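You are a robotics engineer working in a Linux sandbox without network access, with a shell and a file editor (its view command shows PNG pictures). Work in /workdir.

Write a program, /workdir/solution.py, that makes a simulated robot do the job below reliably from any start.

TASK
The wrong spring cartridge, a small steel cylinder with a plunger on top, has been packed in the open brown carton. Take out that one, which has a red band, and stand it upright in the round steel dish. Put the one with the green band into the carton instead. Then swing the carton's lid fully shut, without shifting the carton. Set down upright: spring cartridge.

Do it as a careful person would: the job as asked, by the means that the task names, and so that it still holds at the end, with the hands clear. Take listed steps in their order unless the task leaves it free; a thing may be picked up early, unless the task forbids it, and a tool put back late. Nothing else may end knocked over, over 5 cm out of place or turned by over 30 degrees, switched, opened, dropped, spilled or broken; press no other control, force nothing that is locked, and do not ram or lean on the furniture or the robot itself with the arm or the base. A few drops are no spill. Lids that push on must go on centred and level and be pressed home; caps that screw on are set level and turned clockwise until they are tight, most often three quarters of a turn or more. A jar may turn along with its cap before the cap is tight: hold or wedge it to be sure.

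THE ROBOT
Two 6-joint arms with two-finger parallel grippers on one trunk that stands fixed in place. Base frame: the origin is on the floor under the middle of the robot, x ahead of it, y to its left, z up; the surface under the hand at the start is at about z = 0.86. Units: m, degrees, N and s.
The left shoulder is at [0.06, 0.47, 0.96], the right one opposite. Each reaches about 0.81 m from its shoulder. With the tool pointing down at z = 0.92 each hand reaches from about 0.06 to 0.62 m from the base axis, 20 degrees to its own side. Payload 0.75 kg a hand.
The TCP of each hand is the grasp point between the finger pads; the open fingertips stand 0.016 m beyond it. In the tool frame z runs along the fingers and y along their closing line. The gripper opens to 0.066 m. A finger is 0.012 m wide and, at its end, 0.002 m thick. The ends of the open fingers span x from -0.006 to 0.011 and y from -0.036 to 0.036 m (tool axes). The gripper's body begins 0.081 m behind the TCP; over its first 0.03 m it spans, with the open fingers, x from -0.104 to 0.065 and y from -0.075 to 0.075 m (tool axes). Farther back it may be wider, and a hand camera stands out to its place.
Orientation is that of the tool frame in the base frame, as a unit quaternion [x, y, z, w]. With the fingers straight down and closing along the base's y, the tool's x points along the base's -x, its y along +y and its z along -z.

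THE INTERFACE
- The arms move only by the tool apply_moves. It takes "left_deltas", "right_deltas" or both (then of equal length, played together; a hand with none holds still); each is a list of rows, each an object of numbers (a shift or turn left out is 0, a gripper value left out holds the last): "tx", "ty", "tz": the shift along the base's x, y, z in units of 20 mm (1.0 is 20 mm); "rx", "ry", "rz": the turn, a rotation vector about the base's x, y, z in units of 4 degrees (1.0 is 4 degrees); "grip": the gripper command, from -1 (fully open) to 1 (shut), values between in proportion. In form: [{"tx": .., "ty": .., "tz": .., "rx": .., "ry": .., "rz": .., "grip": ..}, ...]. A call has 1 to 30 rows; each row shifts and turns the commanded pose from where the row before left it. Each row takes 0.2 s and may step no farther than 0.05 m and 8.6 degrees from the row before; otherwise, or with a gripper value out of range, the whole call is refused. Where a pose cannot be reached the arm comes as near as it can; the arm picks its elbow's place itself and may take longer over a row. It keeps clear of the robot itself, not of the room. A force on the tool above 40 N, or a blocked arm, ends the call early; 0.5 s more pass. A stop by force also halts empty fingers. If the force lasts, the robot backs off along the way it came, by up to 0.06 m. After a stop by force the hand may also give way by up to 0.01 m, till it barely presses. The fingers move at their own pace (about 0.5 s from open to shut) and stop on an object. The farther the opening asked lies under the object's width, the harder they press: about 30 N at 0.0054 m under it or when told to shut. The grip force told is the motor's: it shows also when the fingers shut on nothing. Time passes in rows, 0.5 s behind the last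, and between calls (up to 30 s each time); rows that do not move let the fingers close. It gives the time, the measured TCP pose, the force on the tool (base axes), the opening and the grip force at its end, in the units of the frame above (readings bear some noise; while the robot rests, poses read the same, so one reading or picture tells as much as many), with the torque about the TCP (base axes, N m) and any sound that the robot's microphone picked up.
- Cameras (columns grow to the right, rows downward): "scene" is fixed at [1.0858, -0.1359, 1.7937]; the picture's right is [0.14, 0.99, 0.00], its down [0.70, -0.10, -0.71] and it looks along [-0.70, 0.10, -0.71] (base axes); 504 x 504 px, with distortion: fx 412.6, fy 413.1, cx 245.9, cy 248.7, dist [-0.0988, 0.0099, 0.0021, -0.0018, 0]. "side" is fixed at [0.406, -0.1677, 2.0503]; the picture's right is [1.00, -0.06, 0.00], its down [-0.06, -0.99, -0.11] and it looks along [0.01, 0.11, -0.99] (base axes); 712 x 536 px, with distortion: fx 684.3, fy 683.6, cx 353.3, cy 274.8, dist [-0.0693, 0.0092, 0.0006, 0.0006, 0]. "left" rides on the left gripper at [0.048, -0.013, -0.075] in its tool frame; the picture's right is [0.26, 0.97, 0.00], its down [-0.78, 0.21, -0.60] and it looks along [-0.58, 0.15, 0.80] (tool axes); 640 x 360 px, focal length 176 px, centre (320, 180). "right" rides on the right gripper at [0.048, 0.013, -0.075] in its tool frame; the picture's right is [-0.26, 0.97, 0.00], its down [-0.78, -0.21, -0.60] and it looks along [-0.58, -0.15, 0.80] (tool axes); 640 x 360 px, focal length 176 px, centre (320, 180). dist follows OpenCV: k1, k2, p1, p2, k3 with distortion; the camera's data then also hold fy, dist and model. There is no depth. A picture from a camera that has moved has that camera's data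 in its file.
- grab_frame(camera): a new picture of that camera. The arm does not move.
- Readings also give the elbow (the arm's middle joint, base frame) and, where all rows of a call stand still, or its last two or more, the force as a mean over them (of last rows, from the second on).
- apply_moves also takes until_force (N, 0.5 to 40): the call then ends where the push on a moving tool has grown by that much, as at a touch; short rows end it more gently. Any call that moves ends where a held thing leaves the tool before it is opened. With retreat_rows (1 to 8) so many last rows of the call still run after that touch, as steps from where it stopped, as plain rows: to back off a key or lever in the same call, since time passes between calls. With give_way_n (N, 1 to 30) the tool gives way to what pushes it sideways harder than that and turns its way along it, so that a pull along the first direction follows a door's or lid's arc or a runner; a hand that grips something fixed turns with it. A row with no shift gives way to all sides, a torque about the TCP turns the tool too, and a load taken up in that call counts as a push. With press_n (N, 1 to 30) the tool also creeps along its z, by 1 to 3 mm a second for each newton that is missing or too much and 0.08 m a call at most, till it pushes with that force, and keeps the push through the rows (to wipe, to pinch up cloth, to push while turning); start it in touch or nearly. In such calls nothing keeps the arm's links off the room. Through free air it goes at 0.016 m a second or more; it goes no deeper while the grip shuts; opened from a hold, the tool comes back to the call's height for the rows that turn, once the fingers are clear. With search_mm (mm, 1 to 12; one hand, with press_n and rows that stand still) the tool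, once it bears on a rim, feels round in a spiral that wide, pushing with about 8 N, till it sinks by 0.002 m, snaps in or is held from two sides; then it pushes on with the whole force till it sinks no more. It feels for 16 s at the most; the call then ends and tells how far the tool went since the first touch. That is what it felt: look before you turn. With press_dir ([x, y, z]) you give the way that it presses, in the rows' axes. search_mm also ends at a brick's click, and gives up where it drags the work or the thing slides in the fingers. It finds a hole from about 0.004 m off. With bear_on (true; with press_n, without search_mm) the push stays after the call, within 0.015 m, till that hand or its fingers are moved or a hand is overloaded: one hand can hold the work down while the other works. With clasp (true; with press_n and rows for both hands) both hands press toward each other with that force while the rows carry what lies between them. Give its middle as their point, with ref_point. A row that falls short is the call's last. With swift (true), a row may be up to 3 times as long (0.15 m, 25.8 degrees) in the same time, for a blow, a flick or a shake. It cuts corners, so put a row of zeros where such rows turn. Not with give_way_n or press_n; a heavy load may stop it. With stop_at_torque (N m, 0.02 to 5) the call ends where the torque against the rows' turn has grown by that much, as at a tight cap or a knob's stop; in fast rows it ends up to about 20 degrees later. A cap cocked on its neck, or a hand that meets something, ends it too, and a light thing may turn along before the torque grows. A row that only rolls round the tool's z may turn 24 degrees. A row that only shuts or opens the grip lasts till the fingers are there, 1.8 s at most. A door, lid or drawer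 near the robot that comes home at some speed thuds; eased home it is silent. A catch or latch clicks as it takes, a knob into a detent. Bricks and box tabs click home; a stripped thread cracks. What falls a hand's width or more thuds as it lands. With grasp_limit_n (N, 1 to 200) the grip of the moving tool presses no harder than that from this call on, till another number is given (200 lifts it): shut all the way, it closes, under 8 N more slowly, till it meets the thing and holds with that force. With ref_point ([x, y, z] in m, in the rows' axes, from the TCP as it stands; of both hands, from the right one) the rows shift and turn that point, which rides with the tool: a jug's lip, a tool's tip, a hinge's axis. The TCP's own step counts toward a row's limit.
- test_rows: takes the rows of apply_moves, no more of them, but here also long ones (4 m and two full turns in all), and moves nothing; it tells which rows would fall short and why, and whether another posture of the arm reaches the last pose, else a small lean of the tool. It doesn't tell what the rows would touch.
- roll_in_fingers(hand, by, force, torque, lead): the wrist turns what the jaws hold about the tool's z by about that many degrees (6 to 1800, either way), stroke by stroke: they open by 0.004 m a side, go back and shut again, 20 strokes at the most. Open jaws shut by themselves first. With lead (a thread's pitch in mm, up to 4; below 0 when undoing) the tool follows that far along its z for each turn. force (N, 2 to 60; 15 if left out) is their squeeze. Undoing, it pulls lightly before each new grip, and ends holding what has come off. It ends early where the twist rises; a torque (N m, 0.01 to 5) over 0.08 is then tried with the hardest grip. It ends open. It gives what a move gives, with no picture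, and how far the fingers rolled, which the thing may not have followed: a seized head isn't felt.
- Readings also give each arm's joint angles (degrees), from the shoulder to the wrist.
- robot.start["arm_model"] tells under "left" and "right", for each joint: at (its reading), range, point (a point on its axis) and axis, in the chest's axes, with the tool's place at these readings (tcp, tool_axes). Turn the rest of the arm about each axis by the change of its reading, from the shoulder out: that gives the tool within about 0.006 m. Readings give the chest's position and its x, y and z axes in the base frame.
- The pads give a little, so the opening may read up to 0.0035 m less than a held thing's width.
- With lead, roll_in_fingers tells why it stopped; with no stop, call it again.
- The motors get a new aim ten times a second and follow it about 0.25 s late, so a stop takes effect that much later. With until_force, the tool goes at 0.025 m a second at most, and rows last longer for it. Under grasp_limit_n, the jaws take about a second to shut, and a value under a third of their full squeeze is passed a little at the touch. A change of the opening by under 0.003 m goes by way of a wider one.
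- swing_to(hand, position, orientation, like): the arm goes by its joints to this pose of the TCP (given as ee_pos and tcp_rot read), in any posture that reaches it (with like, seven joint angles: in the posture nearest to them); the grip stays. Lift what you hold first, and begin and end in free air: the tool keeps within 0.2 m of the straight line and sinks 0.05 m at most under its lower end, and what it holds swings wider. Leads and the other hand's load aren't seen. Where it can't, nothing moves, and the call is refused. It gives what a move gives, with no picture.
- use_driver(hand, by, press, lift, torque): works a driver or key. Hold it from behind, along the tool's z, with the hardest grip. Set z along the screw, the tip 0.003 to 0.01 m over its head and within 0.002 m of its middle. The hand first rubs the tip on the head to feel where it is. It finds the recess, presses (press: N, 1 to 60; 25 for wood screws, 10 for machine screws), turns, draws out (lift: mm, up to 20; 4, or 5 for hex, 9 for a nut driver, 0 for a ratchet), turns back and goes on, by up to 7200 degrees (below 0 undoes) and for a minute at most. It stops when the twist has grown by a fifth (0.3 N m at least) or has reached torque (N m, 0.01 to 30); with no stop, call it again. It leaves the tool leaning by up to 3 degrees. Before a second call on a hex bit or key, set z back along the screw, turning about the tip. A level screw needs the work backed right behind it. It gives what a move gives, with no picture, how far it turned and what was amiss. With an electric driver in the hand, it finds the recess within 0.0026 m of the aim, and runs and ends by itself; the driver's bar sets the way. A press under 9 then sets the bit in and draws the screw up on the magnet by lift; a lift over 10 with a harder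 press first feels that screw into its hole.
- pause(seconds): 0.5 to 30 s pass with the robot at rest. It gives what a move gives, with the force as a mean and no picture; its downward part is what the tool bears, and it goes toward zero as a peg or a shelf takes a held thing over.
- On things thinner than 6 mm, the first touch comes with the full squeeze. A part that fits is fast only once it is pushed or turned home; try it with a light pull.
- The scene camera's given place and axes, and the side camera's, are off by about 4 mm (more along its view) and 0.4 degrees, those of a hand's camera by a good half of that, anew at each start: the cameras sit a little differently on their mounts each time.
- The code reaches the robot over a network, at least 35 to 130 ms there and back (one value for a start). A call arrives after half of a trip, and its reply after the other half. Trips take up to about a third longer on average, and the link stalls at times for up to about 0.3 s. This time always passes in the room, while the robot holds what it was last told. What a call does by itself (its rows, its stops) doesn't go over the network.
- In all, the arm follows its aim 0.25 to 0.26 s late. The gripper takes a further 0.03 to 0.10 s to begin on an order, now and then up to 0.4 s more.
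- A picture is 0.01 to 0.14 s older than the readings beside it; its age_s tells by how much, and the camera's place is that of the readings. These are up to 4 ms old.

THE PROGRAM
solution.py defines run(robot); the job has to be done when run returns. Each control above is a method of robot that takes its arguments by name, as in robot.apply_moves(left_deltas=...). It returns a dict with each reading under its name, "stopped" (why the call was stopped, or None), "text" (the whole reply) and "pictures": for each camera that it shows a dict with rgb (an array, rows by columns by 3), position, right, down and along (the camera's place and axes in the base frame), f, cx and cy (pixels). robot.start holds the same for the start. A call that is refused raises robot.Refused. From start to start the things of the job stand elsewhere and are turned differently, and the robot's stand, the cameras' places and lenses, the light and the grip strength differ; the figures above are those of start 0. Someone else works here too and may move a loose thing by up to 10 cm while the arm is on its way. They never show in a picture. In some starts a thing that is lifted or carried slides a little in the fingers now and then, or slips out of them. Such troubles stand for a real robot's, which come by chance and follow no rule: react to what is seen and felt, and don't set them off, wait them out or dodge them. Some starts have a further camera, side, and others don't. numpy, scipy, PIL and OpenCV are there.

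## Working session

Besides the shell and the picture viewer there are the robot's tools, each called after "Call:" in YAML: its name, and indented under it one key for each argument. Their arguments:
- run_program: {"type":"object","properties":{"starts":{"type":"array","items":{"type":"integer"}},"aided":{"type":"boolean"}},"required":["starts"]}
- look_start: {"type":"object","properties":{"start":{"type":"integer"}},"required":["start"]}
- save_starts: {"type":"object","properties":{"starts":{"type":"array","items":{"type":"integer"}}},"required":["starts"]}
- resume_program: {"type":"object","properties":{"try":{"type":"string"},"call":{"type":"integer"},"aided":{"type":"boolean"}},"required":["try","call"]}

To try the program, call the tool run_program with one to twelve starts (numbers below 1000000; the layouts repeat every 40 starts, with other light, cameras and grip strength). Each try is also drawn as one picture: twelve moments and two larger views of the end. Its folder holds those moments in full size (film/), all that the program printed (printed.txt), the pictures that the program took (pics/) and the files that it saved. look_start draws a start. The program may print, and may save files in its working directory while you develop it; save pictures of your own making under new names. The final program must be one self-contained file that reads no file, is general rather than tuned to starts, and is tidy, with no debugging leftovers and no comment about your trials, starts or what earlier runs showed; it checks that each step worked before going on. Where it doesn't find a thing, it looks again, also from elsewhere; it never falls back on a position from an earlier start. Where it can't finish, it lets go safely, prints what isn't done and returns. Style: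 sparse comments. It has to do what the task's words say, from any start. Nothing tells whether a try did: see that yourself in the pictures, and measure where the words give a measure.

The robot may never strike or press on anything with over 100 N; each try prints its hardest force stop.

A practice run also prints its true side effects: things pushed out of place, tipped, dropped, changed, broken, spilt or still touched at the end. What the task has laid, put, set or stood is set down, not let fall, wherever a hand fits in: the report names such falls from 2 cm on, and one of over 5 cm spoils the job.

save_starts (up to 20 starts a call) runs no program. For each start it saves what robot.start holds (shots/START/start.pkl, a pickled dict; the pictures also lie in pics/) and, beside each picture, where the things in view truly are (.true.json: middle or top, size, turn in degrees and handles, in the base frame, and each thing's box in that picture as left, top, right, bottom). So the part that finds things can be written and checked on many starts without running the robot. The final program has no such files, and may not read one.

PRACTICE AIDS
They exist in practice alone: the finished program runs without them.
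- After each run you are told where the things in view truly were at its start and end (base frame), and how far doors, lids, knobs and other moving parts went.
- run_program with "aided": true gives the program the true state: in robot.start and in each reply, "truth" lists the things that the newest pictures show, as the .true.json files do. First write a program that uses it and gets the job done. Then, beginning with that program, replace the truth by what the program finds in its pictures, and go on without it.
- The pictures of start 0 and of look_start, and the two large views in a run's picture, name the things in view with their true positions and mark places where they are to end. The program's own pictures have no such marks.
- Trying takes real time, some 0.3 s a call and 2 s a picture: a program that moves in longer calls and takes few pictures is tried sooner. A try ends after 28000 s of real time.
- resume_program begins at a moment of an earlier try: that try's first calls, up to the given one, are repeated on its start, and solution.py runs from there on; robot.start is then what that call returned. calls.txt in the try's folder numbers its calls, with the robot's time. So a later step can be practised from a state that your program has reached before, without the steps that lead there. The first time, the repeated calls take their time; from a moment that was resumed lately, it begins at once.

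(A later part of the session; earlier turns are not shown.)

```bash
cd /workdir && cat src/a_base.py src/b_see.py src/b2_things.py
```

```text
"""Swap the spring cartridge in the carton for the right one, then shut the lid.

A pose is (x, y, z, yaw, lean, tilt) of the TCP; the carton is (x, y, yaw, lid angle). Units: m and degrees.
"""
import itertools
from functools import partial
from types import SimpleNamespace

import cv2
import numpy as np
from scipy.spatial.transform import Rotation

TABLE, FAR = 0.86, 9.0
UP = np.array([0.0, 0.0, 1.0])

# Carton: half length, half width, height, card thickness, lid length. The hinge is on its +y side.
HX, HY, HIGH, CARD, LID = 0.119, 0.0825, 0.112, 0.003, 0.166
DISH_RADIUS, DISH_HIGH, DISH_INNER, DISH_FLOOR = 0.075, 0.042, 0.063, 0.014
# Cartridge: the height of its middle, standing and lying; from there, its band, and (radius, from, to) of its
# hexagonal foot, its body, and the plunger's stem and head.
STANDING, LYING, BODY, BAND = 0.016, 0.012, 0.011, (0.001, 0.006)
SHAPE = ((0.013, -STANDING, -0.009), (BODY, -0.009, 0.011), (0.0036, 0.011, 0.0215), (0.0065, 0.0215, 0.024))
RESTING = [UP] + [np.array([0.996 * np.cos(a), 0.996 * np.sin(a), -0.09]) for a in np.radians(range(0, 360, 15))]

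SHOULDER = {'left': np.array([0.06, 0.47, 0.96]), 'right': np.array([0.06, -0.47, 0.96])}
UPPER_ARM, FOREARM, WRIST, MAX_GAP, OPEN = 0.3058, 0.3, 0.2, 0.066, 0.046
# Tool frame: where a held cartridge's middle belongs, the fingertips, the camera, a place in its clear view.
PINCH, TIP, CAMERA, SIGHT = np.array([[0.0025, 0, 0.013], [0.0025, 0, 0.016], [0.048, 0, -0.075], [0.005, 0, 0.17]])
# A cartridge is held by its body or, where room is short, this much higher by the plunger's head.
HOLDS = (0.0, 0.017)
# Poses are rated by the room round the hand, up to ROOM, less costs, as for each degree that a cartridge is set askew.
# What is lacking to TIGHT counts thrice.
ROOM, TIGHT, SLANT_COST = 0.02, 0.004, 6e-4
# The way down to a cartridge or its place has about so many levels, this far apart.
TOP, LEVEL = 9, 0.015
LEANS, TILTS = np.arange(-48, 49, 4), (-12, -6, 0, 6, 12)


class Setback(Exception):
    """A step went wrong and is worth another try."""


class Failed(Exception):
    """The job can't be finished."""


def first(entry):
    return entry[0]


def unit(v):
    return v / np.maximum(np.linalg.norm(v, axis=-1, keepdims=True), 1e-9)


def turn(axis, degrees):
    return Rotation.from_euler(axis, degrees, degrees=True).as_matrix()


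def tool_axes(angles):
    """All zero is fingers down. Lean swings their tips out toward the heading yaw, tilt swings them sideways."""
    return turn('ZYX', np.asarray(angles) * (1, -1, 1)) * (-1, 1, -1)


def grid(*ranges):
    return np.stack(np.meshgrid(*ranges, indexing='ij'), -1).reshape(-1, len(ranges))


class View:
    """A picture with its camera. Given the arm that carries the camera, the fingers are left out."""

    def __init__(self, picture, arm=None):
        self.rgb = np.asarray(picture['rgb'])[..., :3].astype(np.float32) / 255
        self.position = np.array(picture['position'], float)
        self.axes = np.array([picture['right'], picture['down'], picture['along']], float)
        self.focal = np.array([picture['f'], picture.get('fy') or picture['f']])
        self.centre = np.array([picture['cx'], picture['cy']])
        self.dist = picture.get('dist')
        self.free = np.ones(self.rgb.shape[:2], np.float32)
        self.redness, self.fields = self.tones(0.5)[..., 1].copy(), {}
        if arm is not None:
            self.tcp = arm.position - arm.shift
            self.move(arm.shift, arm.twist)
            self.position += arm.axes @ arm.mount
            for piece in finger_pieces(arm.gap):
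                outline = self.pixels(piece @ arm.axes.T + arm.position)
                cv2.fillConvexPoly(self.free, cv2.convexHull(outline.round().astype(np.int32)), 0)
            self.free = cv2.erode(self.free, np.ones((9, 9)))

    def move(self, shift, twist):
        """Shift the camera, and turn it about the TCP."""
        self.position = self.tcp + shift + twist @ (self.position - self.tcp)
        self.tcp, self.axes = self.tcp + shift, self.axes @ twist.T

    def pixels(self, points):
        local = ((points - self.position).reshape(-1, 3) @ self.axes.T).reshape(np.shape(points))
        flat = local[..., :2] / np.maximum(local[..., 2:], 1e-3)
        if self.dist is not None:
            k1, k2, p1, p2, k3 = self.dist
            x, y = flat[..., 0], flat[..., 1]
            r2 = np.minimum(x * x + y * y, 2)
            gain = 1 + r2 * (k1 + r2 * (k2 + r2 * k3))
            flat = np.stack([x * gain + 2 * p1 * x * y + p2 * (r2 + 2 * x * x),
                             y * gain + 2 * p2 * x * y + p1 * (r2 + 2 * y * y)], -1)
        return flat * self.focal + self.centre

    def sample(self, image, pixels):
        flat = np.clip(pixels, -50, 5000).astype(np.float32).reshape(-1, pixels.shape[-2], 2)
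        values = np.concatenate([cv2.remap(image, flat[i:i + 30000], None, cv2.INTER_LINEAR)
                                 for i in range(0, len(flat), 30000)])
        return values.reshape(pixels.shape[:-1] + image.shape[2:])

    def tones(self, blur=0.6):
        """Log brightness, red against green, and yellow against blue."""
        r, g, b = cv2.split(np.log(cv2.GaussianBlur(self.rgb, (0, 0), blur) + 0.12))
        return cv2.merge([(r + g + b) / 3, r - g, (r + g) / 2 - b])

    def field(self, blur):
        """Edge strength, saturating toward 1, as a vector at twice the edge's angle."""
        if blur not in self.fields:
            tones = self.tones() * np.float32([1, 2.5, 2])
            gx, gy = (cv2.Scharr(tones, cv2.CV_32F, *order, scale=1 / 32) for order in ((1, 0), (0, 1)))
            xx, yy, xy = (gx * gx).sum(-1), (gy * gy).sum(-1), (gx * gy).sum(-1)
            size = np.sqrt(xx + yy) + 1e-6
            scale = cv2.erode(self.free, np.ones((5, 5))) / (size * (size + 0.06))
            field = cv2.merge([(yy - xx) * scale, -2 * xy * scale])
            self.fields[blur] = cv2.GaussianBlur(field, (0, 0), blur) * (1 + blur / 2) if blur else field
        return self.fields[blur]

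    def match(self, points, directions, blur):
        """How well the picture's edges run through the points along the directions (-1 to 1 each)."""
        pixels = self.pixels(points)
        dx, dy = np.moveaxis(unit(self.pixels(points + 0.001 * directions) - pixels), -1, 0)
        field = self.sample(self.field(blur), pixels)
        return field[..., 0] * (dx * dx - dy * dy) + field[..., 1] * 2 * dx * dy

    def sees(self, points):
        return self.sample(self.free, self.pixels(points).reshape(1, -1, 2)).reshape(np.shape(points)[:-1]) > 0.99


def finger_pieces(gap):
    """Corners of convex pieces that cover the fingers in the hand camera's picture (tool frame)."""
    rings = ((-75, -2, 18, 26), (-53, -14, 27, 25), (-47, -12, 27, 25), (-33, -9, 18, 20), (15, -3, 9, 2))
    return [np.array([(x, side * (gap * 500 + y), z) for z, low, high, thick in pair
                      for x in (low, high) for y in (0.5, thick + 1)]) / 1000
            for side in (-1, 1) for pair in zip(rings, rings[1:])]


def climb(score, start, spread, rounds=10, count=160):
    """Maximise score (of a batch of parameter rows) by sampling round the best rows, again and again."""
    random = np.random.default_rng(0)
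    mean = best = np.array(start, float)
    shape = np.diag(np.array(spread, float))
    for _ in range(rounds):
        trials = mean + random.standard_normal((count, len(shape))) @ shape
        trials[0] = best
        scores = score(trials)
        elite = trials[np.argsort(-scores)[:count // 8]]
        shape = (elite - mean) / np.sqrt(len(elite))
        best, mean = elite[0], elite.mean(0)
    return best, float(scores.max())


def line_points(corners, spacing):
    """Points and directions along a chain of corners."""
    points, directions = [], []
    for a, b in zip(np.array(corners[:-1], float), np.array(corners[1:], float)):
        count = max(2, round(np.linalg.norm(b - a) / spacing))
        points.append(a + np.outer((np.arange(count) + 0.5) / count, b - a))
        directions.append(np.tile(unit(b - a), (count, 1)))
    return np.vstack(points), np.vstack(directions)


def ring_points(radius, height, count):
    angles = np.arange(count) * 2 * np.pi / count
    cos, sin = np.cos(angles), np.sin(angles)
    return np.c_[radius * cos, radius * sin, np.full(count, height)], np.c_[-sin, cos, 0 * cos]


def joined(parts):
    return tuple(np.vstack(column) for column in zip(*parts))


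def lid_point(x, along, angle, out=0.0):
    """A point on the lid, in the carton's frame."""
    cos, sin = np.cos(np.radians(angle)), np.sin(np.radians(angle))
    return np.stack(np.broadcast_arrays(x, HY - along * cos + out * sin, HIGH + along * sin + out * cos), -1)


def hidden_by_carton(points, eye, lid):
    """Which points (carton frame) the walls or the lid hide from the eye."""
    x, y, z = HX - CARD / 2, HY - CARD / 2, HIGH - 0.001
    faces = [((-x, s * y, -CARD), (2 * x, 0, 0), (0, 0, z + CARD)) for s in (-1, 1)]
    faces += [((s * x, -y, -CARD), (0, 2 * y, 0), (0, 0, z + CARD)) for s in (-1, 1)]
    hinge = lid_point(-x, 0, lid, 0.001)
    faces.append((hinge, (2 * x, 0, 0), lid_point(-x, LID - CARD, lid, 0.001) - hinge))
    rays = eye - points
    hidden = np.zeros(rays.shape[:-1], bool)
    for corner, a, b in np.array(faces, float):
        normal = np.cross(a, b)
        share = (corner - points) @ normal / (rays @ normal + 1e-12)
        hit = points + share[..., None] * rays - corner
        within = np.maximum(abs(hit @ a / (a @ a) - 0.5), abs(hit @ b / (b @ b) - 0.5)) < 0.5
        hidden |= (share > 0) & (share < 1) & within
    return hidden


def box_edges(spacing):
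    """The box's rims, corners and floor edges. Tabs line the front corners, and the end walls stand a little higher."""
    x, y, z, tab = HX - CARD, HY - CARD, HIGH + CARD, HY - 2 * CARD
    half = [[(0, -HY, 0), (HX, -HY, 0), (HX, HY, 0), (0, HY, 0)],
            [(HX, -HY, 0), (HX, -HY, z), (HX, HY, z), (HX, HY, 0)],
            [(tab, -tab, CARD), (x, -tab, CARD), (x, y, CARD), (0, y, CARD)],
            [(x, -HY, z), (x, HY, z)], [(x, y, CARD), (x, y, HIGH)], [(0, y, HIGH), (x, y, HIGH)],
            [(0, -HY, HIGH), (x, -HY, HIGH)], [(0, -y, CARD), (tab, -y, CARD)]]
    return joined(line_points(np.array(chain) * (side, 1, 1), spacing) for chain in half for side in (-1, 1))


def lid_edges(angle, spacing):
    return line_points([lid_point(x, along, angle, CARD) for x, along in ((-HX, 0), (-HX, LID), (HX, LID), (HX, 0))], spacing)


def carton_frame(points, carton):
    return (points - (carton[0], carton[1], TABLE)) @ turn('z', carton[2])


def in_sight(view, edges, carton):
    keep = ~hidden_by_carton(edges[0], carton_frame(view.position, carton), carton[3])
    return edges[0][keep], edges[1][keep]


def on_table(edges, rows):
    """The edges set on the table at each row's x, y and yaw."""
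    axes = turn('z', rows[:, 2:3]).reshape(-1, 3, 3).transpose(0, 2, 1)
    return edges[0] @ axes + np.c_[rows[:, :2], np.full(len(rows), TABLE)][:, None], edges[1] @ axes


def peaks(rows, scores, count, apart):
    """Indices of the best rows that lie apart from each other."""
    found, scores = [], scores.copy()
    for _ in range(count):
        found.append(int(np.argmax(scores)))
        scores[np.linalg.norm(rows[:, :2] - rows[found[-1], :2], axis=1) < apart] = -np.inf
    return found


def in_batches(score, rows, size=2000):
    return np.concatenate([score(rows[i:i + size]) for i in range(0, len(rows), size)])


def lid_angle(views, carton, angles):
    scores = np.zeros(len(angles))
    for view, (i, angle) in itertools.product(views, enumerate(angles)):
        points, directions = on_table(lid_edges(angle, 0.01), np.array([carton[:3]]))
        scores[i] += view.match(points, directions, 1.5).mean()
    return angles[np.argmax(scores)]


def find_carton(views):
    """How well an open carton fits at best, and its (x, y, yaw, lid angle)."""
    def scorer(guess, spacing, blur, with_lid, used):
        edges = joined([box_edges(spacing)] + [lid_edges(guess[3], spacing)] * with_lid)
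        shown = [(view, in_sight(view, edges, guess)) for view in used]
        return lambda rows: np.mean([view.match(*on_table(e, rows), blur).mean(1) for view, e in shown], 0)

    rows = grid(np.arange(0.25, 0.7, 0.01), np.arange(-0.35, 0.3, 0.01), np.arange(-30, 31, 6))
    scores = in_batches(scorer((*rows.mean(0), 110), 0.04, 2.5, False, views), rows)
    fits = []
    for i in peaks(rows, scores, 4, 0.025):
        row, _ = climb(scorer((*rows[i], 110), 0.02, 1.5, False, views), rows[i], (0.006, 0.006, 3), 5, 80)
        lid = lid_angle(views, row, np.arange(20, 176, 2))
        each = [climb(scorer((*row, lid), 0.01, 0.7, True, [view]), row, (0.004, 0.004, 1), 5, 64) for view in views]
        fits.append((np.mean([fit for _, fit in each]), np.r_[np.mean([row for row, _ in each], 0), lid]))
    return max(fits, key=first)


def dish_edges(count):
    return joined([ring_points(DISH_RADIUS, DISH_HIGH, count), ring_points(DISH_INNER, DISH_FLOOR, count * 2 // 3)])


def find_dish(views):
    """How well the dish fits at best, and its (x, y)."""
    edges = dish_edges(36)

    def scorer(blur, used):
        def score(rows):
            points = edges[0] + np.c_[rows, np.full(len(rows), TABLE)][:, None]
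            return np.mean([view.match(points, edges[1], blur).mean(1) for view in used], 0)
        return score

    rows = grid(np.arange(0.15, 0.7, 0.006), np.arange(-0.7, 0.3, 0.006))
    fits = []
    for i in peaks(rows, in_batches(scorer(2, views), rows), 4, 0.02):
        each = [climb(scorer(0.7, [view]), rows[i], (0.005, 0.005), 5, 64) for view in views]
        weights = np.maximum([fit for _, fit in each], 0.01) ** 2
        fits.append((np.mean([fit for _, fit in each]), np.average([row for row, _ in each], 0, weights)))
    return max(fits, key=first)


def fit_mount(view, position, axes, gap):
    """How far a hand camera sits off its given place (tool frame), by the outline of the open fingertips."""
    half = 500 * gap + 1.3
    chains = ([(-7.9, half, -14), (-2.6, half, 18.6), (5.9, half, 18.6)], [(5.9, half + 4.6, 18.6), (14.8, half + 12.9, -14)])
    points, directions = joined(line_points(np.array(chain) * (1, side, 1) / 1000, 0.002)
                                for chain in chains for side in (-1, 1))
    offset = np.zeros(3)
    for blur, spread in ((2, 0.0025), (0.7, 0.0008)):
        offset, fit = climb(lambda rows: view.match((points - rows[:, None]) @ axes.T + position, directions @ axes.T, blur).mean(1)
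                            - 0.002 * ((rows / 0.002) ** 2).sum(1), offset, [spread] * 3)
    return offset * (fit > 0.5)


def fit_hand(view, edges, spread):
    """The shift and turn of the hand about its TCP that lay the edges on the picture, and how well they fit."""
    pivot = view.position - view.tcp

    def scorer(guess, blur):
        def unmoved(rows):
            back = Rotation.from_rotvec(rows[:, 3:], degrees=True).as_matrix()
            return (edges[0] - view.position - rows[:, None, :3]) @ back + view.position, edges[1] @ back

        count = max(view.sees(unmoved(guess[None])[0]).sum(), 30)
        return lambda rows: (view.match(*unmoved(rows), blur).sum(1) / count
                             - 0.002 * ((rows / spread) ** 2).sum(1))

    spread = np.array(spread)
    row = np.zeros(6)
    for blur, share, count in ((5, 1, 400), (2, 0.35, 160), (0.7, 0.12, 120)):
        row, fit = climb(scorer(row, blur), row, share * spread, 10, count)
    spun = Rotation.from_rotvec(row[3:], degrees=True).as_matrix()
    return row[:3] + pivot - spun @ pivot, spun, fit
```

```bash
cd /workdir && cat src/b3_cart.py src/c_plan.py src/d_arm.py
```

```text
def across(axis):
    """Two unit vectors square to the axis and to each other."""
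    side = unit(np.cross(axis, (0.31, 0.95, 0.02)))
    return side, np.cross(axis, side)


def blob_scores(view, middles):
    """How much each place looks like a small steel thing alone on wood or card."""
    tones = view.tones(0.8)
    one, other = across(unit(middles - view.position))

    def disc(radius, count):
        offsets = ring_points(radius, 0, count)[0]
        return view.pixels(middles[:, None] + offsets[:, :1] * one[:, None] + offsets[:, 1:2] * other[:, None])

    inner, outer = disc(0.007, 6), disc(0.026, 12)
    inside, around = view.sample(tones, inner), view.sample(tones, outer)
    ground = np.median(around, 1, keepdims=True)
    warm = np.float32([0, 0.5, 1])
    cooler = np.quantile(around @ warm, 0.25, axis=1) - (inside @ warm).mean(1)
    stands_out = np.minimum(np.abs(inside - ground)[..., 0], 0.4).mean(1)
    untidy = np.quantile(np.abs(around - ground)[..., 0], 0.65, axis=1)
    seen = view.sample(view.free, inner).min(1) * (view.sample(view.free, outer).mean(1) > 0.6)
    return seen * (cooler + 0.3 * stands_out - 0.6 * untidy)


def hidden_from(view, points, carton):
    return hidden_by_carton(carton_frame(points, carton), carton_frame(view.position, carton), carton[3])


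def bench_grid(world, step):
    """Points over the stretch of bench before and beside the carton."""
    return grid(np.arange(0.17, 0.62, step), np.arange(-0.62, world.carton[1] + 0.15, step), [TABLE])


def as_map(points, values):
    return values.reshape(len(np.unique(points[:, 0])), -1)


def likely_spots(views, world, near=None):
    """Middles of what may be cartridges on the bench or in the carton, likeliest first."""
    if near is None:
        middles = bench_grid(world, 0.004) + STANDING * UP
    else:
        middles = grid(*[centre + np.arange(-0.14, 0.14, 0.003) for centre in near[:2]], [TABLE + STANDING])
    total = np.zeros(len(middles))
    for view in views:
        scores = in_batches(lambda rows: blob_scores(view, rows), middles, 10000)
        scores = as_map(middles, np.float32(np.maximum(scores, 0) * ~hidden_from(view, middles, world.carton)))
        slack = cv2.dilate(scores, np.ones((5, 5))) if len(views) > 1 else scores
        total += (0.7 * slack + 0.3 * scores).ravel() / len(views)
    x, y, _ = np.abs(carton_frame(middles, world.carton)).T
    total[np.abs(np.maximum(x - HX, y - HY)) < 0.008] = 0
    total[np.linalg.norm(middles[:, :2] - world.dish, axis=1) < DISH_RADIUS] = 0
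    return [middles[i] for i in peaks(middles, total, 3, 0.03) if total[i] > 0.06]


def bare_spots(views, world):
    """Places on the bench with nothing but wood round them, the barest first."""
    points = bench_grid(world, 0.005)
    from_dish = np.linalg.norm(points[:, :2] - world.dish, axis=1) - DISH_RADIUS
    bare = np.zeros(len(points), bool)
    for view in views:
        tones = view.sample(view.tones(), view.pixels(points[:, None]))[:, 0]
        seen = ~hidden_from(view, points, world.carton) & (from_dish > 0)
        wood = np.median(tones[seen & (from_dish < 0.06)], 0)
        bare |= seen & (np.abs(tones - wood) < (0.4, 0.07, 0.11)).all(1)
    bare &= (np.abs(carton_frame(points, world.carton))[:, :2] > (HX, HY)).any(1)
    room = 0.005 * cv2.distanceTransform(np.pad(as_map(points, np.uint8(bare)), 1), cv2.DIST_L2, 5)[1:-1, 1:-1].ravel()
    return [points[i] for i in peaks(points, room, 24, 0.045) if room[i] > min(0.04, 0.8 * room.max())]


def cartridge_edges(eye):
    """The edges of a cartridge that an eye at this place (in its own frame) sees."""
    (foot, bottom, foot_top), (_, _, top), _, (head, _, head_top) = SHAPE
    corners = ring_points(foot / np.cos(np.pi / 6), 0, 6)[0]
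    side = unit(np.cross(UP, eye))
    points, directions = joined(
        [ring_points(head, head_top, 18)] + [ring_points(BODY, z, 28) for z in (top, *BAND)]
        + [line_points(np.vstack([corners, corners[:1]]) + z * UP, 0.003) for z in (bottom, foot_top)]
        + [line_points([corner + bottom * UP, corner + foot_top * UP], 0.003) for corner in corners]
        + [line_points([s * r * side + z * UP for z in ends], 0.002) for r, *ends in SHAPE[1:3] for s in (-1, 1)])
    toward = unit(eye - points)
    rays = points[:, None] + np.arange(0.002, 0.05, 0.001)[:, None] * toward[:, None]
    radius, height = np.hypot(rays[..., 0], rays[..., 1]), rays[..., 2]
    hidden = np.any([(radius < r - 3e-4) & (height > low) & (height < high) for r, low, high in SHAPE], (0, 2))
    keep = ~hidden & (np.abs((toward * directions).sum(1)) < 0.8)
    return points[keep], directions[keep]


def band_arcs(eye):
    """Arcs below, on and above the band that face an eye at this place (in the cartridge's frame)."""
    angles = np.arctan2(eye[1], eye[0]) + np.radians(np.arange(-48, 49, 16))
    return np.array([(BODY * np.cos(a), BODY * np.sin(a), z) for z in (-0.006, np.mean(BAND), 0.012) for a in angles])


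def band_redness(view, arcs):
    """How much redder (or, below zero, greener) the band is than the steel on both sides, for each set of arcs."""
    below, band, above = view.sample(view.redness, view.pixels(arcs)).reshape(len(arcs), 3, -1).mean(2).T
    return np.median([band - below, band - above, 0 * band], 0)


def fit_cartridge(view, middle, axes, within, depth=0.006):
    """Middle, axis, fit and band redness of the cartridge near this place whose axis is near one of those given."""
    sight = unit(middle - view.position)
    shifts = np.array([*across(sight), sight])

    def pose(base, rows):
        """Middles, and frames with the axes as rows, for shifts, tilts and a spin."""
        leaning = Rotation.from_rotvec(rows[:, 3:5] @ base[:2], degrees=True).as_matrix()
        frames = leaning @ base.T @ turn('z', rows[:, 5:]).reshape(-1, 3, 3)
        return (middle + rows[:, :3] @ shifts)[:, None], frames.transpose(0, 2, 1)

    def scorer(base, guess, blur):
        ((centre,),), (frame,) = pose(base, guess[None])
        eye = frame @ (view.position - centre)
        (points, directions), arcs = cartridge_edges(eye), band_arcs(eye)
        count = max(view.sees(points @ frame + centre).sum(), 0.7 * len(points))

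        def score(rows):
            centres, frames = pose(base, rows)
            edges = view.match(points @ frames + centres, directions @ frames, blur).sum(1) / count
            band = 0.15 * np.tanh(np.abs(band_redness(view, arcs @ frames + centres)) / 0.2)
            return edges + band - 0.004 * ((rows[:, 2:5] / (depth, 5, 5)) ** 2).sum(1)
        return score

    pixel = np.linalg.norm(middle - view.position) / view.focal[0]
    steps = np.arange(-within, within + 1e-6, 1.3 * pixel)
    rows = grid(steps, steps, [0], [0], [0], [0])
    starts = []
    for axis in axes:
        base = np.array([*across(axis), axis])
        scores = in_batches(scorer(base, np.zeros(6), 1.0), rows)
        starts += [(scores[i], base, rows[i]) for i in peaks(rows, scores, 3, 0.004)]
    fits = []
    for (_, base, row), spin in itertools.product(starts[:1] + sorted(starts[1:], key=first)[-3:], (-20, 0, 20)):
        row = row + (0, 0, 0, 0, 0, spin)
        row, fit = climb(scorer(base, row, 0.8), row, (pixel, pixel, depth * 0.7, 3.5, 3.5, 7), 7, 96)
        fits.append((fit, base, row))
    _, base, row = max(fits, key=first)
    row, fit = climb(scorer(base, row, 0), row, (pixel / 2, pixel / 2, 0.002, 2, 2, 4), 10, 128)
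    ((centre,),), (frame,) = pose(base, row[None])
    arcs = band_arcs(frame @ (view.position - centre)) @ frame + centre
    return centre, frame[2], fit, band_redness(view, arcs[None])[0]


def box_points(low, high, step=11):
    """Points along the edges of a box."""
    points = grid(*[np.linspace(a, b, int(np.ceil((b - a) / step)) + 1) for a, b in zip(low, high)])
    return points[((points == low) | (points == high)).sum(1) >= 2]


def hand_points(hand, gap):
    """Points on the gripper's rail, body, cameras and fingers, in its tool frame. The last eight are its tips."""
    parts = [box_points((-18, -75, -101), (18, 75, -75)),
             box_points((-38, -20, -135), (28, 20, -92), 22),
             box_points((-22, -30, -215), (22, 30, -135), 30),
             box_points((-8, -8, -8), (8, 8, 8), 16) @ turn('y', -36).T + (54, 13 if hand == 'right' else -13, -83),
             box_points((-21, -21, -13), (21, 21, 13), 14) @ turn('y', 25).T + (-83, 0, -117)]
    for z, low, high, thick in ((-58, -29, 26, 27), (-42, -26, 26, 25), (-28, -21, 21, 20), (-14, -15, 16, 14),
                                (1, -10, 12, 8), (16, -4, 8, 2)):
        parts.append([(x, side * (gap * 500 + y), z) for x in (low, high) for y in (0, thick) for side in (-1, 1)])
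    return np.vstack(parts) / 1000


def box_distance(*beyond):
    """Signed distance from a box, given how far beyond its faces the points lie along each axis."""
    outside = np.sqrt(sum(np.maximum(b, 0) ** 2 for b in beyond))
    return outside + np.minimum(np.maximum.reduce(beyond), 0)


def clearance(points, world):
    """Least distance of each set of points from the carton's walls and lid, the dish and the idle cartridge.

    Walls and lid count as thick on the side away from a set's last point, so that no set can straddle them.
    """
    x, y, z = np.moveaxis(carton_frame(points, world.carton).astype(np.float32), -1, 0)
    x, y, z = np.abs(x), y - HY, z - HIGH
    cos, sin = float(np.cos(np.radians(world.carton[3]))), float(np.sin(np.radians(world.carton[3])))
    along, inward = z * sin - y * cos, -z * cos - y * sin
    outward = box_distance(x - HX, np.abs(y + HY) - HY) + CARD / 2
    flaps = np.abs(inward - 0.012) - 0.012
    radius = np.linalg.norm(points[..., :2] - world.dish, axis=-1)

    def sheet(offset):
        return np.abs(offset + 0.012 * np.sign(offset[..., -1:])) - 0.012 - 0.7 * CARD

    return np.minimum.reduce([
        box_distance(sheet(outward), z - CARD * (x > HX - 2 * CARD)),
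        box_distance(x - HX, np.abs(along - LID / 2) - LID / 2, sheet(inward)),
        box_distance(x - 0.072, np.abs(along - 0.161) - CARD, flaps),
        box_distance(np.abs(x - 0.115) - CARD, np.abs(along - 0.085) - 0.068, flaps),
        box_distance(np.abs(radius - DISH_RADIUS + 0.006) - 0.006, z + HIGH - DISH_HIGH),
        *(np.linalg.norm(points - middle, axis=-1) - 0.024 for middle in world.bystanders())]).min(-1)


def posture(hand, position, axes):
    """How far the arm stays inside its reach and its joints' ranges (10 degrees count as 0.01), and its forearm."""
    z = axes[..., 2]
    wrist = position - WRIST * z - SHOULDER[hand]
    span = np.linalg.norm(wrist, axis=-1, keepdims=True)
    out = unit(wrist * (1, 1, 0))
    bend = (UPPER_ARM ** 2 + span ** 2 - FOREARM ** 2) / (2 * UPPER_ARM * span)
    rise = np.arcsin(wrist[..., 2:] / span) + np.arccos(np.clip(bend, -1, 1))
    forearm = unit(wrist - UPPER_ARM * (np.cos(rise) * out + np.sin(rise) * UP))
    hinge = unit(np.cross(forearm, z))
    pitch, roll, twist = (np.degrees(np.arccos(np.clip((a * b).sum(-1), -1, 1)))
                          for a, b in ((forearm, z), (hinge, axes[..., 1]), (hinge, np.cross(UP, out))))
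    bracket = 0.083 * z - 0.085 * axes[..., 0]
    to_forearm = np.linalg.norm(bracket - np.minimum((bracket * forearm).sum(-1, keepdims=True), 0) * forearm, axis=-1)
    margin = np.minimum.reduce([0.594 - span[..., 0], span[..., 0] - 0.2, to_forearm - 0.065,
                                (119 - pitch) / 1000, (pitch - 15) / 1000, (164 - roll) / 1000, (78 - twist) / 1000])
    return margin, (SHOULDER[hand] + wrist)[:, None] - np.arange(0, 0.25, 0.03)[:, None] * forearm[:, None]


def rate(arm, poses, world, gap=OPEN, enough=ROOM):
    """The room round the hand, its load and the forearm at each pose, up to enough. Out of reach rates below zero."""
    axes = tool_axes(poses[:, 3:])
    margin, forearm = posture(arm.hand, poses[:, :3] - arm.shift, arm.twist.T @ axes)
    rating = np.where(margin < 0, 5 * margin - 0.03, 0.1 * np.minimum(margin - 0.01, 0))
    near = margin > -0.005
    frames, origins = axes[near].transpose(0, 2, 1), poses[near, None, :3]
    cloud = hand_points(arm.hand, gap) @ frames + origins
    height = cloud[..., 2] - TABLE - DISH_FLOOR * (np.linalg.norm(cloud[..., :2] - world.dish, axis=-1) < DISH_INNER)
    room = [clearance(cloud, world), clearance(forearm[near], world) - 0.03,
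            height[:, :-8].min(1) + 0.005, 5 * height[:, -8:].min(1)]
    if arm.load is not None:
        room.append(clearance(np.array([arm.load.middle - 0.008 * arm.load.axis]) @ frames + origins, world) - 0.017)
    rating[near] += np.minimum(np.minimum.reduce(room), enough)
    return rating


def bearing(hand, point):
    x, y, _ = point - SHOULDER[hand]
    return np.degrees(np.arctan2(y, x))


def farthest_shoulder(points):
    return np.maximum(*(np.linalg.norm(points - shoulder, axis=-1) for shoulder in SHOULDER.values()))


def trials(arm, spots, leans=LEANS, tilts=(0,)):
    """Poses at these spots, at all yaws that the wrist allows."""
    yaws = np.arange(-160, 161, 10)
    return np.vstack([grid(*spot[:, None], bearing(arm.hand, spot) + yaws, leans, tilts) for spot in spots])


def anchored(rows, anchor):
    """The hand's poses that bring the anchor (a point in its tool frame) to each row's place."""
    return np.c_[rows[:, :3] - tool_axes(rows[:, 3:]) @ anchor, rows[:, 3:]]


def roomiest(arm, world, rows, anchor, cost, spread=None):
    """The rating and the pose of the hand that is best at these trial poses of the anchor, or within spread of them."""
    def score(rows):
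        scores = -cost(rows) - 1e-5 * np.abs(rows[:, 3] - arm.pose[3])
        worth = scores >= scores.max() - 2 * ROOM
        poses = anchored(rows[worth], anchor)
        room = rate(arm, poses, world)
        shunned = sum((np.abs(poses - pose) < (0.03, 0.03, 0.01, 15, 10, 10)).all(1) for pose in world.shunned)
        scores[worth] += room + 2 * np.minimum(room - TIGHT, 0) - 0.003 * shunned
        return np.where(worth, scores, -np.inf)

    scores = score(rows)
    found = [(scores.max(), rows[np.argmax(scores)])]
    if spread is not None:
        found = [climb(score, rows[i], spread, 6, 80)[::-1] for i in peaks(rows[:, 3:], scores, 3, 25)]
    rating, row = max(found, key=first)
    return rating, anchored(row[None], anchor)[0]


def stance(axis):
    """The lean at which a cartridge stands upright that is held with this axis (tool frame)."""
    return np.degrees(np.arctan2(-axis[..., 0], -axis[..., 2]))


def way_out(arm, pose, world):
    """Poses from this one up to where even a load that has slid down clears the carton, each as roomy as it can be."""
    path = [pose]
    while path[-1][2] < TABLE + HIGH + (0.05 if arm.load is None else 0.075):
        last = path[-1]
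        sideways = (0,) if len(path) < 3 else (-0.005, 0, 0.005)
        steps = grid((-0.012, -0.006, -0.003, 0, 0.003, 0.006, 0.012), sideways, (LEVEL,), (-5, 0, 5), (-3, 0, 3), (-2, 0, 2))
        if rate(arm, last[None] + (0, 0, LEVEL, 0, 0, 0), world)[0] > ROOM - 1e-4:
            steps = np.array([[0, 0, LEVEL, 0, 0, 0]])
        effort = np.abs(steps) @ (0.04, 0.06, 0, 4e-5, 1.6e-4, 1.6e-4)
        steps[:, :3] = steps[:, :3] @ turn('z', last[3]).T
        path.append((last + steps)[np.argmax(rate(arm, last + steps, world) - effort)])


def between(corners):
    """Poses in short steps along the straight lines through the corners."""
    path = [corners[0]]
    for a, b in zip(corners, corners[1:]):
        count = int(max(np.linalg.norm((b - a)[:3]) / 0.03, np.linalg.norm((b - a)[3:]) / 7))
        path.extend(np.linspace(a, b, count + 2)[1:])


def route(arm, goal, world):
    """A clear way from the arm's pose to the goal: straight, or else round by the best pose between them."""
    start, gap = arm.pose, arm.gap + 0.003
    enough = rate(arm, np.array([start, goal]), world, gap).min() - 0.003
    middle, shares = (start + goal) / 2, np.linspace(0, 1, 13)[1:, None, None]

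    def score(vias):
        poses = np.concatenate([end + shares * (vias - end) for end in (start, goal)])
        rooms = rate(arm, poses.reshape(-1, 6), world, gap, 2 * ROOM).reshape(len(poses), -1)
        detour = np.abs(vias - middle) @ (0.02, 0.02, 0.02, 5e-5, 5e-5, 3e-4)
        return rooms.min(0) + rooms.mean(0) - detour - np.maximum(min(start[2], goal[2]) - vias[:, 2], 0)

    ways = []
    for spread in (0, 1, 2.5):
        path = between([start, goal])
        if spread:
            via = climb(score, middle + (0, 0, 0.03, 0, 0, 0), spread * np.array((0.05, 0.05, 0.04, 15, 12, 3)), 6, 64)[0]
            path = between([start, via, via, goal])
        ways.append((rate(arm, path, world, gap).min(), path))
        if ways[-1][0] > enough:
            break
    room, path = max(ways, key=first)
    if room < min(enough, 0.01):
        raise Setback('there is no clear way')
    return path


class Arm:
    """One arm. Its soft joints trail the aim, and the hand lies off its readings by a shift and a twist."""

    def __init__(self, robot, hand):
        self.robot, self.hand = robot, hand
        self.shift, self.twist = np.zeros(3), np.eye(3)
        self.load = None
        self.read(robot.start)
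        self.rebase()
        self.home = self.pose
        self.mount = fit_mount(View(robot.start['pictures'][hand]), self.position, self.axes, self.gap)

    def read(self, reply):
        self.reading = np.array(reply[self.hand + '_ee_pos']), Rotation.from_quat(reply[self.hand + '_tcp_rot'])
        self.gap = reply[self.hand + '_finger_gap']

    def rebase(self):
        """Take the pose and the aim from where the hand is."""
        yaw, lean, tilt = Rotation.from_matrix(self.axes * (-1, 1, -1)).as_euler('ZYX', degrees=True)
        ahead = bearing(self.hand, self.position)
        self.aim, self.pose = self.reading, np.r_[self.position, ahead + (yaw - ahead + 180) % 360 - 180, -lean, tilt]

    @property
    def position(self):
        return self.reading[0] + self.shift

    @property
    def axes(self):
        return self.twist @ self.reading[1].as_matrix()

    def as_read(self, pose):
        return pose[:3] - self.shift, Rotation.from_matrix(self.twist.T @ tool_axes(pose[3:]))

    def send(self, aims, step=0.035, gap=None, rest=1):
        """Move the aim through (position, rotation) pairs."""
        rows = []
        for aim in aims:
            shift, spin = aim[0] - self.aim[0], (aim[1] * self.aim[1].inv()).as_rotvec(degrees=True)
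            count = max(1, int(np.ceil(max(np.linalg.norm(shift) / step, np.linalg.norm(spin) / 8))))
            values = np.r_[shift / 0.02, spin / 4] / count
            rows += [dict(zip(('tx', 'ty', 'tz', 'rx', 'ry', 'rz'), values.tolist())) for _ in range(count)]
            self.aim = aim
        rows += [{'tx': 0.0} for _ in range(rest)]
        if gap is not None:
            rows[0]['grip'] = 1 - 2 * gap / MAX_GAP
        trouble = None
        while rows and not trouble:
            reply = self.robot.apply_moves(**{self.hand + '_deltas': rows[:30]})
            self.read(reply)
            rows, trouble = rows[30:], reply['stopped']
        if trouble:
            self.rebase()
        if self.load is not None and self.gap < 0.005:
            self.load, trouble = None, 'the cartridge slipped out of the fingers'
        if trouble:
            raise Setback(trouble)

    def follow(self, path, **options):
        self.pose = path[-1]
        self.send([self.as_read(pose) for pose in path], **options)

    def reach(self, pose, within=0.003, tries=4):
        """Move the aim by what is missing, till the hand is at the pose. Returns how far off it ends."""
        self.pose = pose
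        position, rotation = self.as_read(pose)
        for tried in itertools.count():
            shift, spin = position - self.reading[0], rotation * self.reading[1].inv()
            off = max(np.linalg.norm(shift), 0.06 * spin.magnitude())
            if off < within or tried == tries:
                return off
            lead = np.clip(self.aim[0] + shift - position, -0.015, (0.015, 0.015, 0.03))
            lead_spin = np.clip((spin * self.aim[1] * rotation.inv()).as_rotvec(), -0.1, 0.1)
            self.send([(position + lead, Rotation.from_rotvec(lead_spin) * rotation)], step=0.012)

    def touch_down(self, height, doubt, stalls):
        """Sink in short steps till the hand stalls within doubt of this height, or is that far below it."""
        stalled = 0
        for _ in range(16):
            above = self.position[2] - height
            if above < -doubt or stalled == stalls or self.aim[0][2] < self.reading[0][2] - 0.018:
                return
            step = np.clip(above - doubt, 0.0025, 0.008)
            self.send([(self.aim[0] - step * UP, self.aim[1])], step=0.004)
            stalled = stalled + 1 if above < doubt and height + above - self.position[2] < 0.001 else 0

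    def grip(self, gap):
        self.send([], gap=gap, rest=3)

    def look(self):
        return View(self.robot.grab_frame(camera=self.hand)['pictures'][self.hand], self)

    def correct(self, view, shift, twist):
        """Take up the height and the twist that a picture showed; the rest of the shift is the landmark's."""
        view.move(shift * UP, twist)
        self.shift, self.twist = self.shift + shift * UP, twist @ self.twist
```

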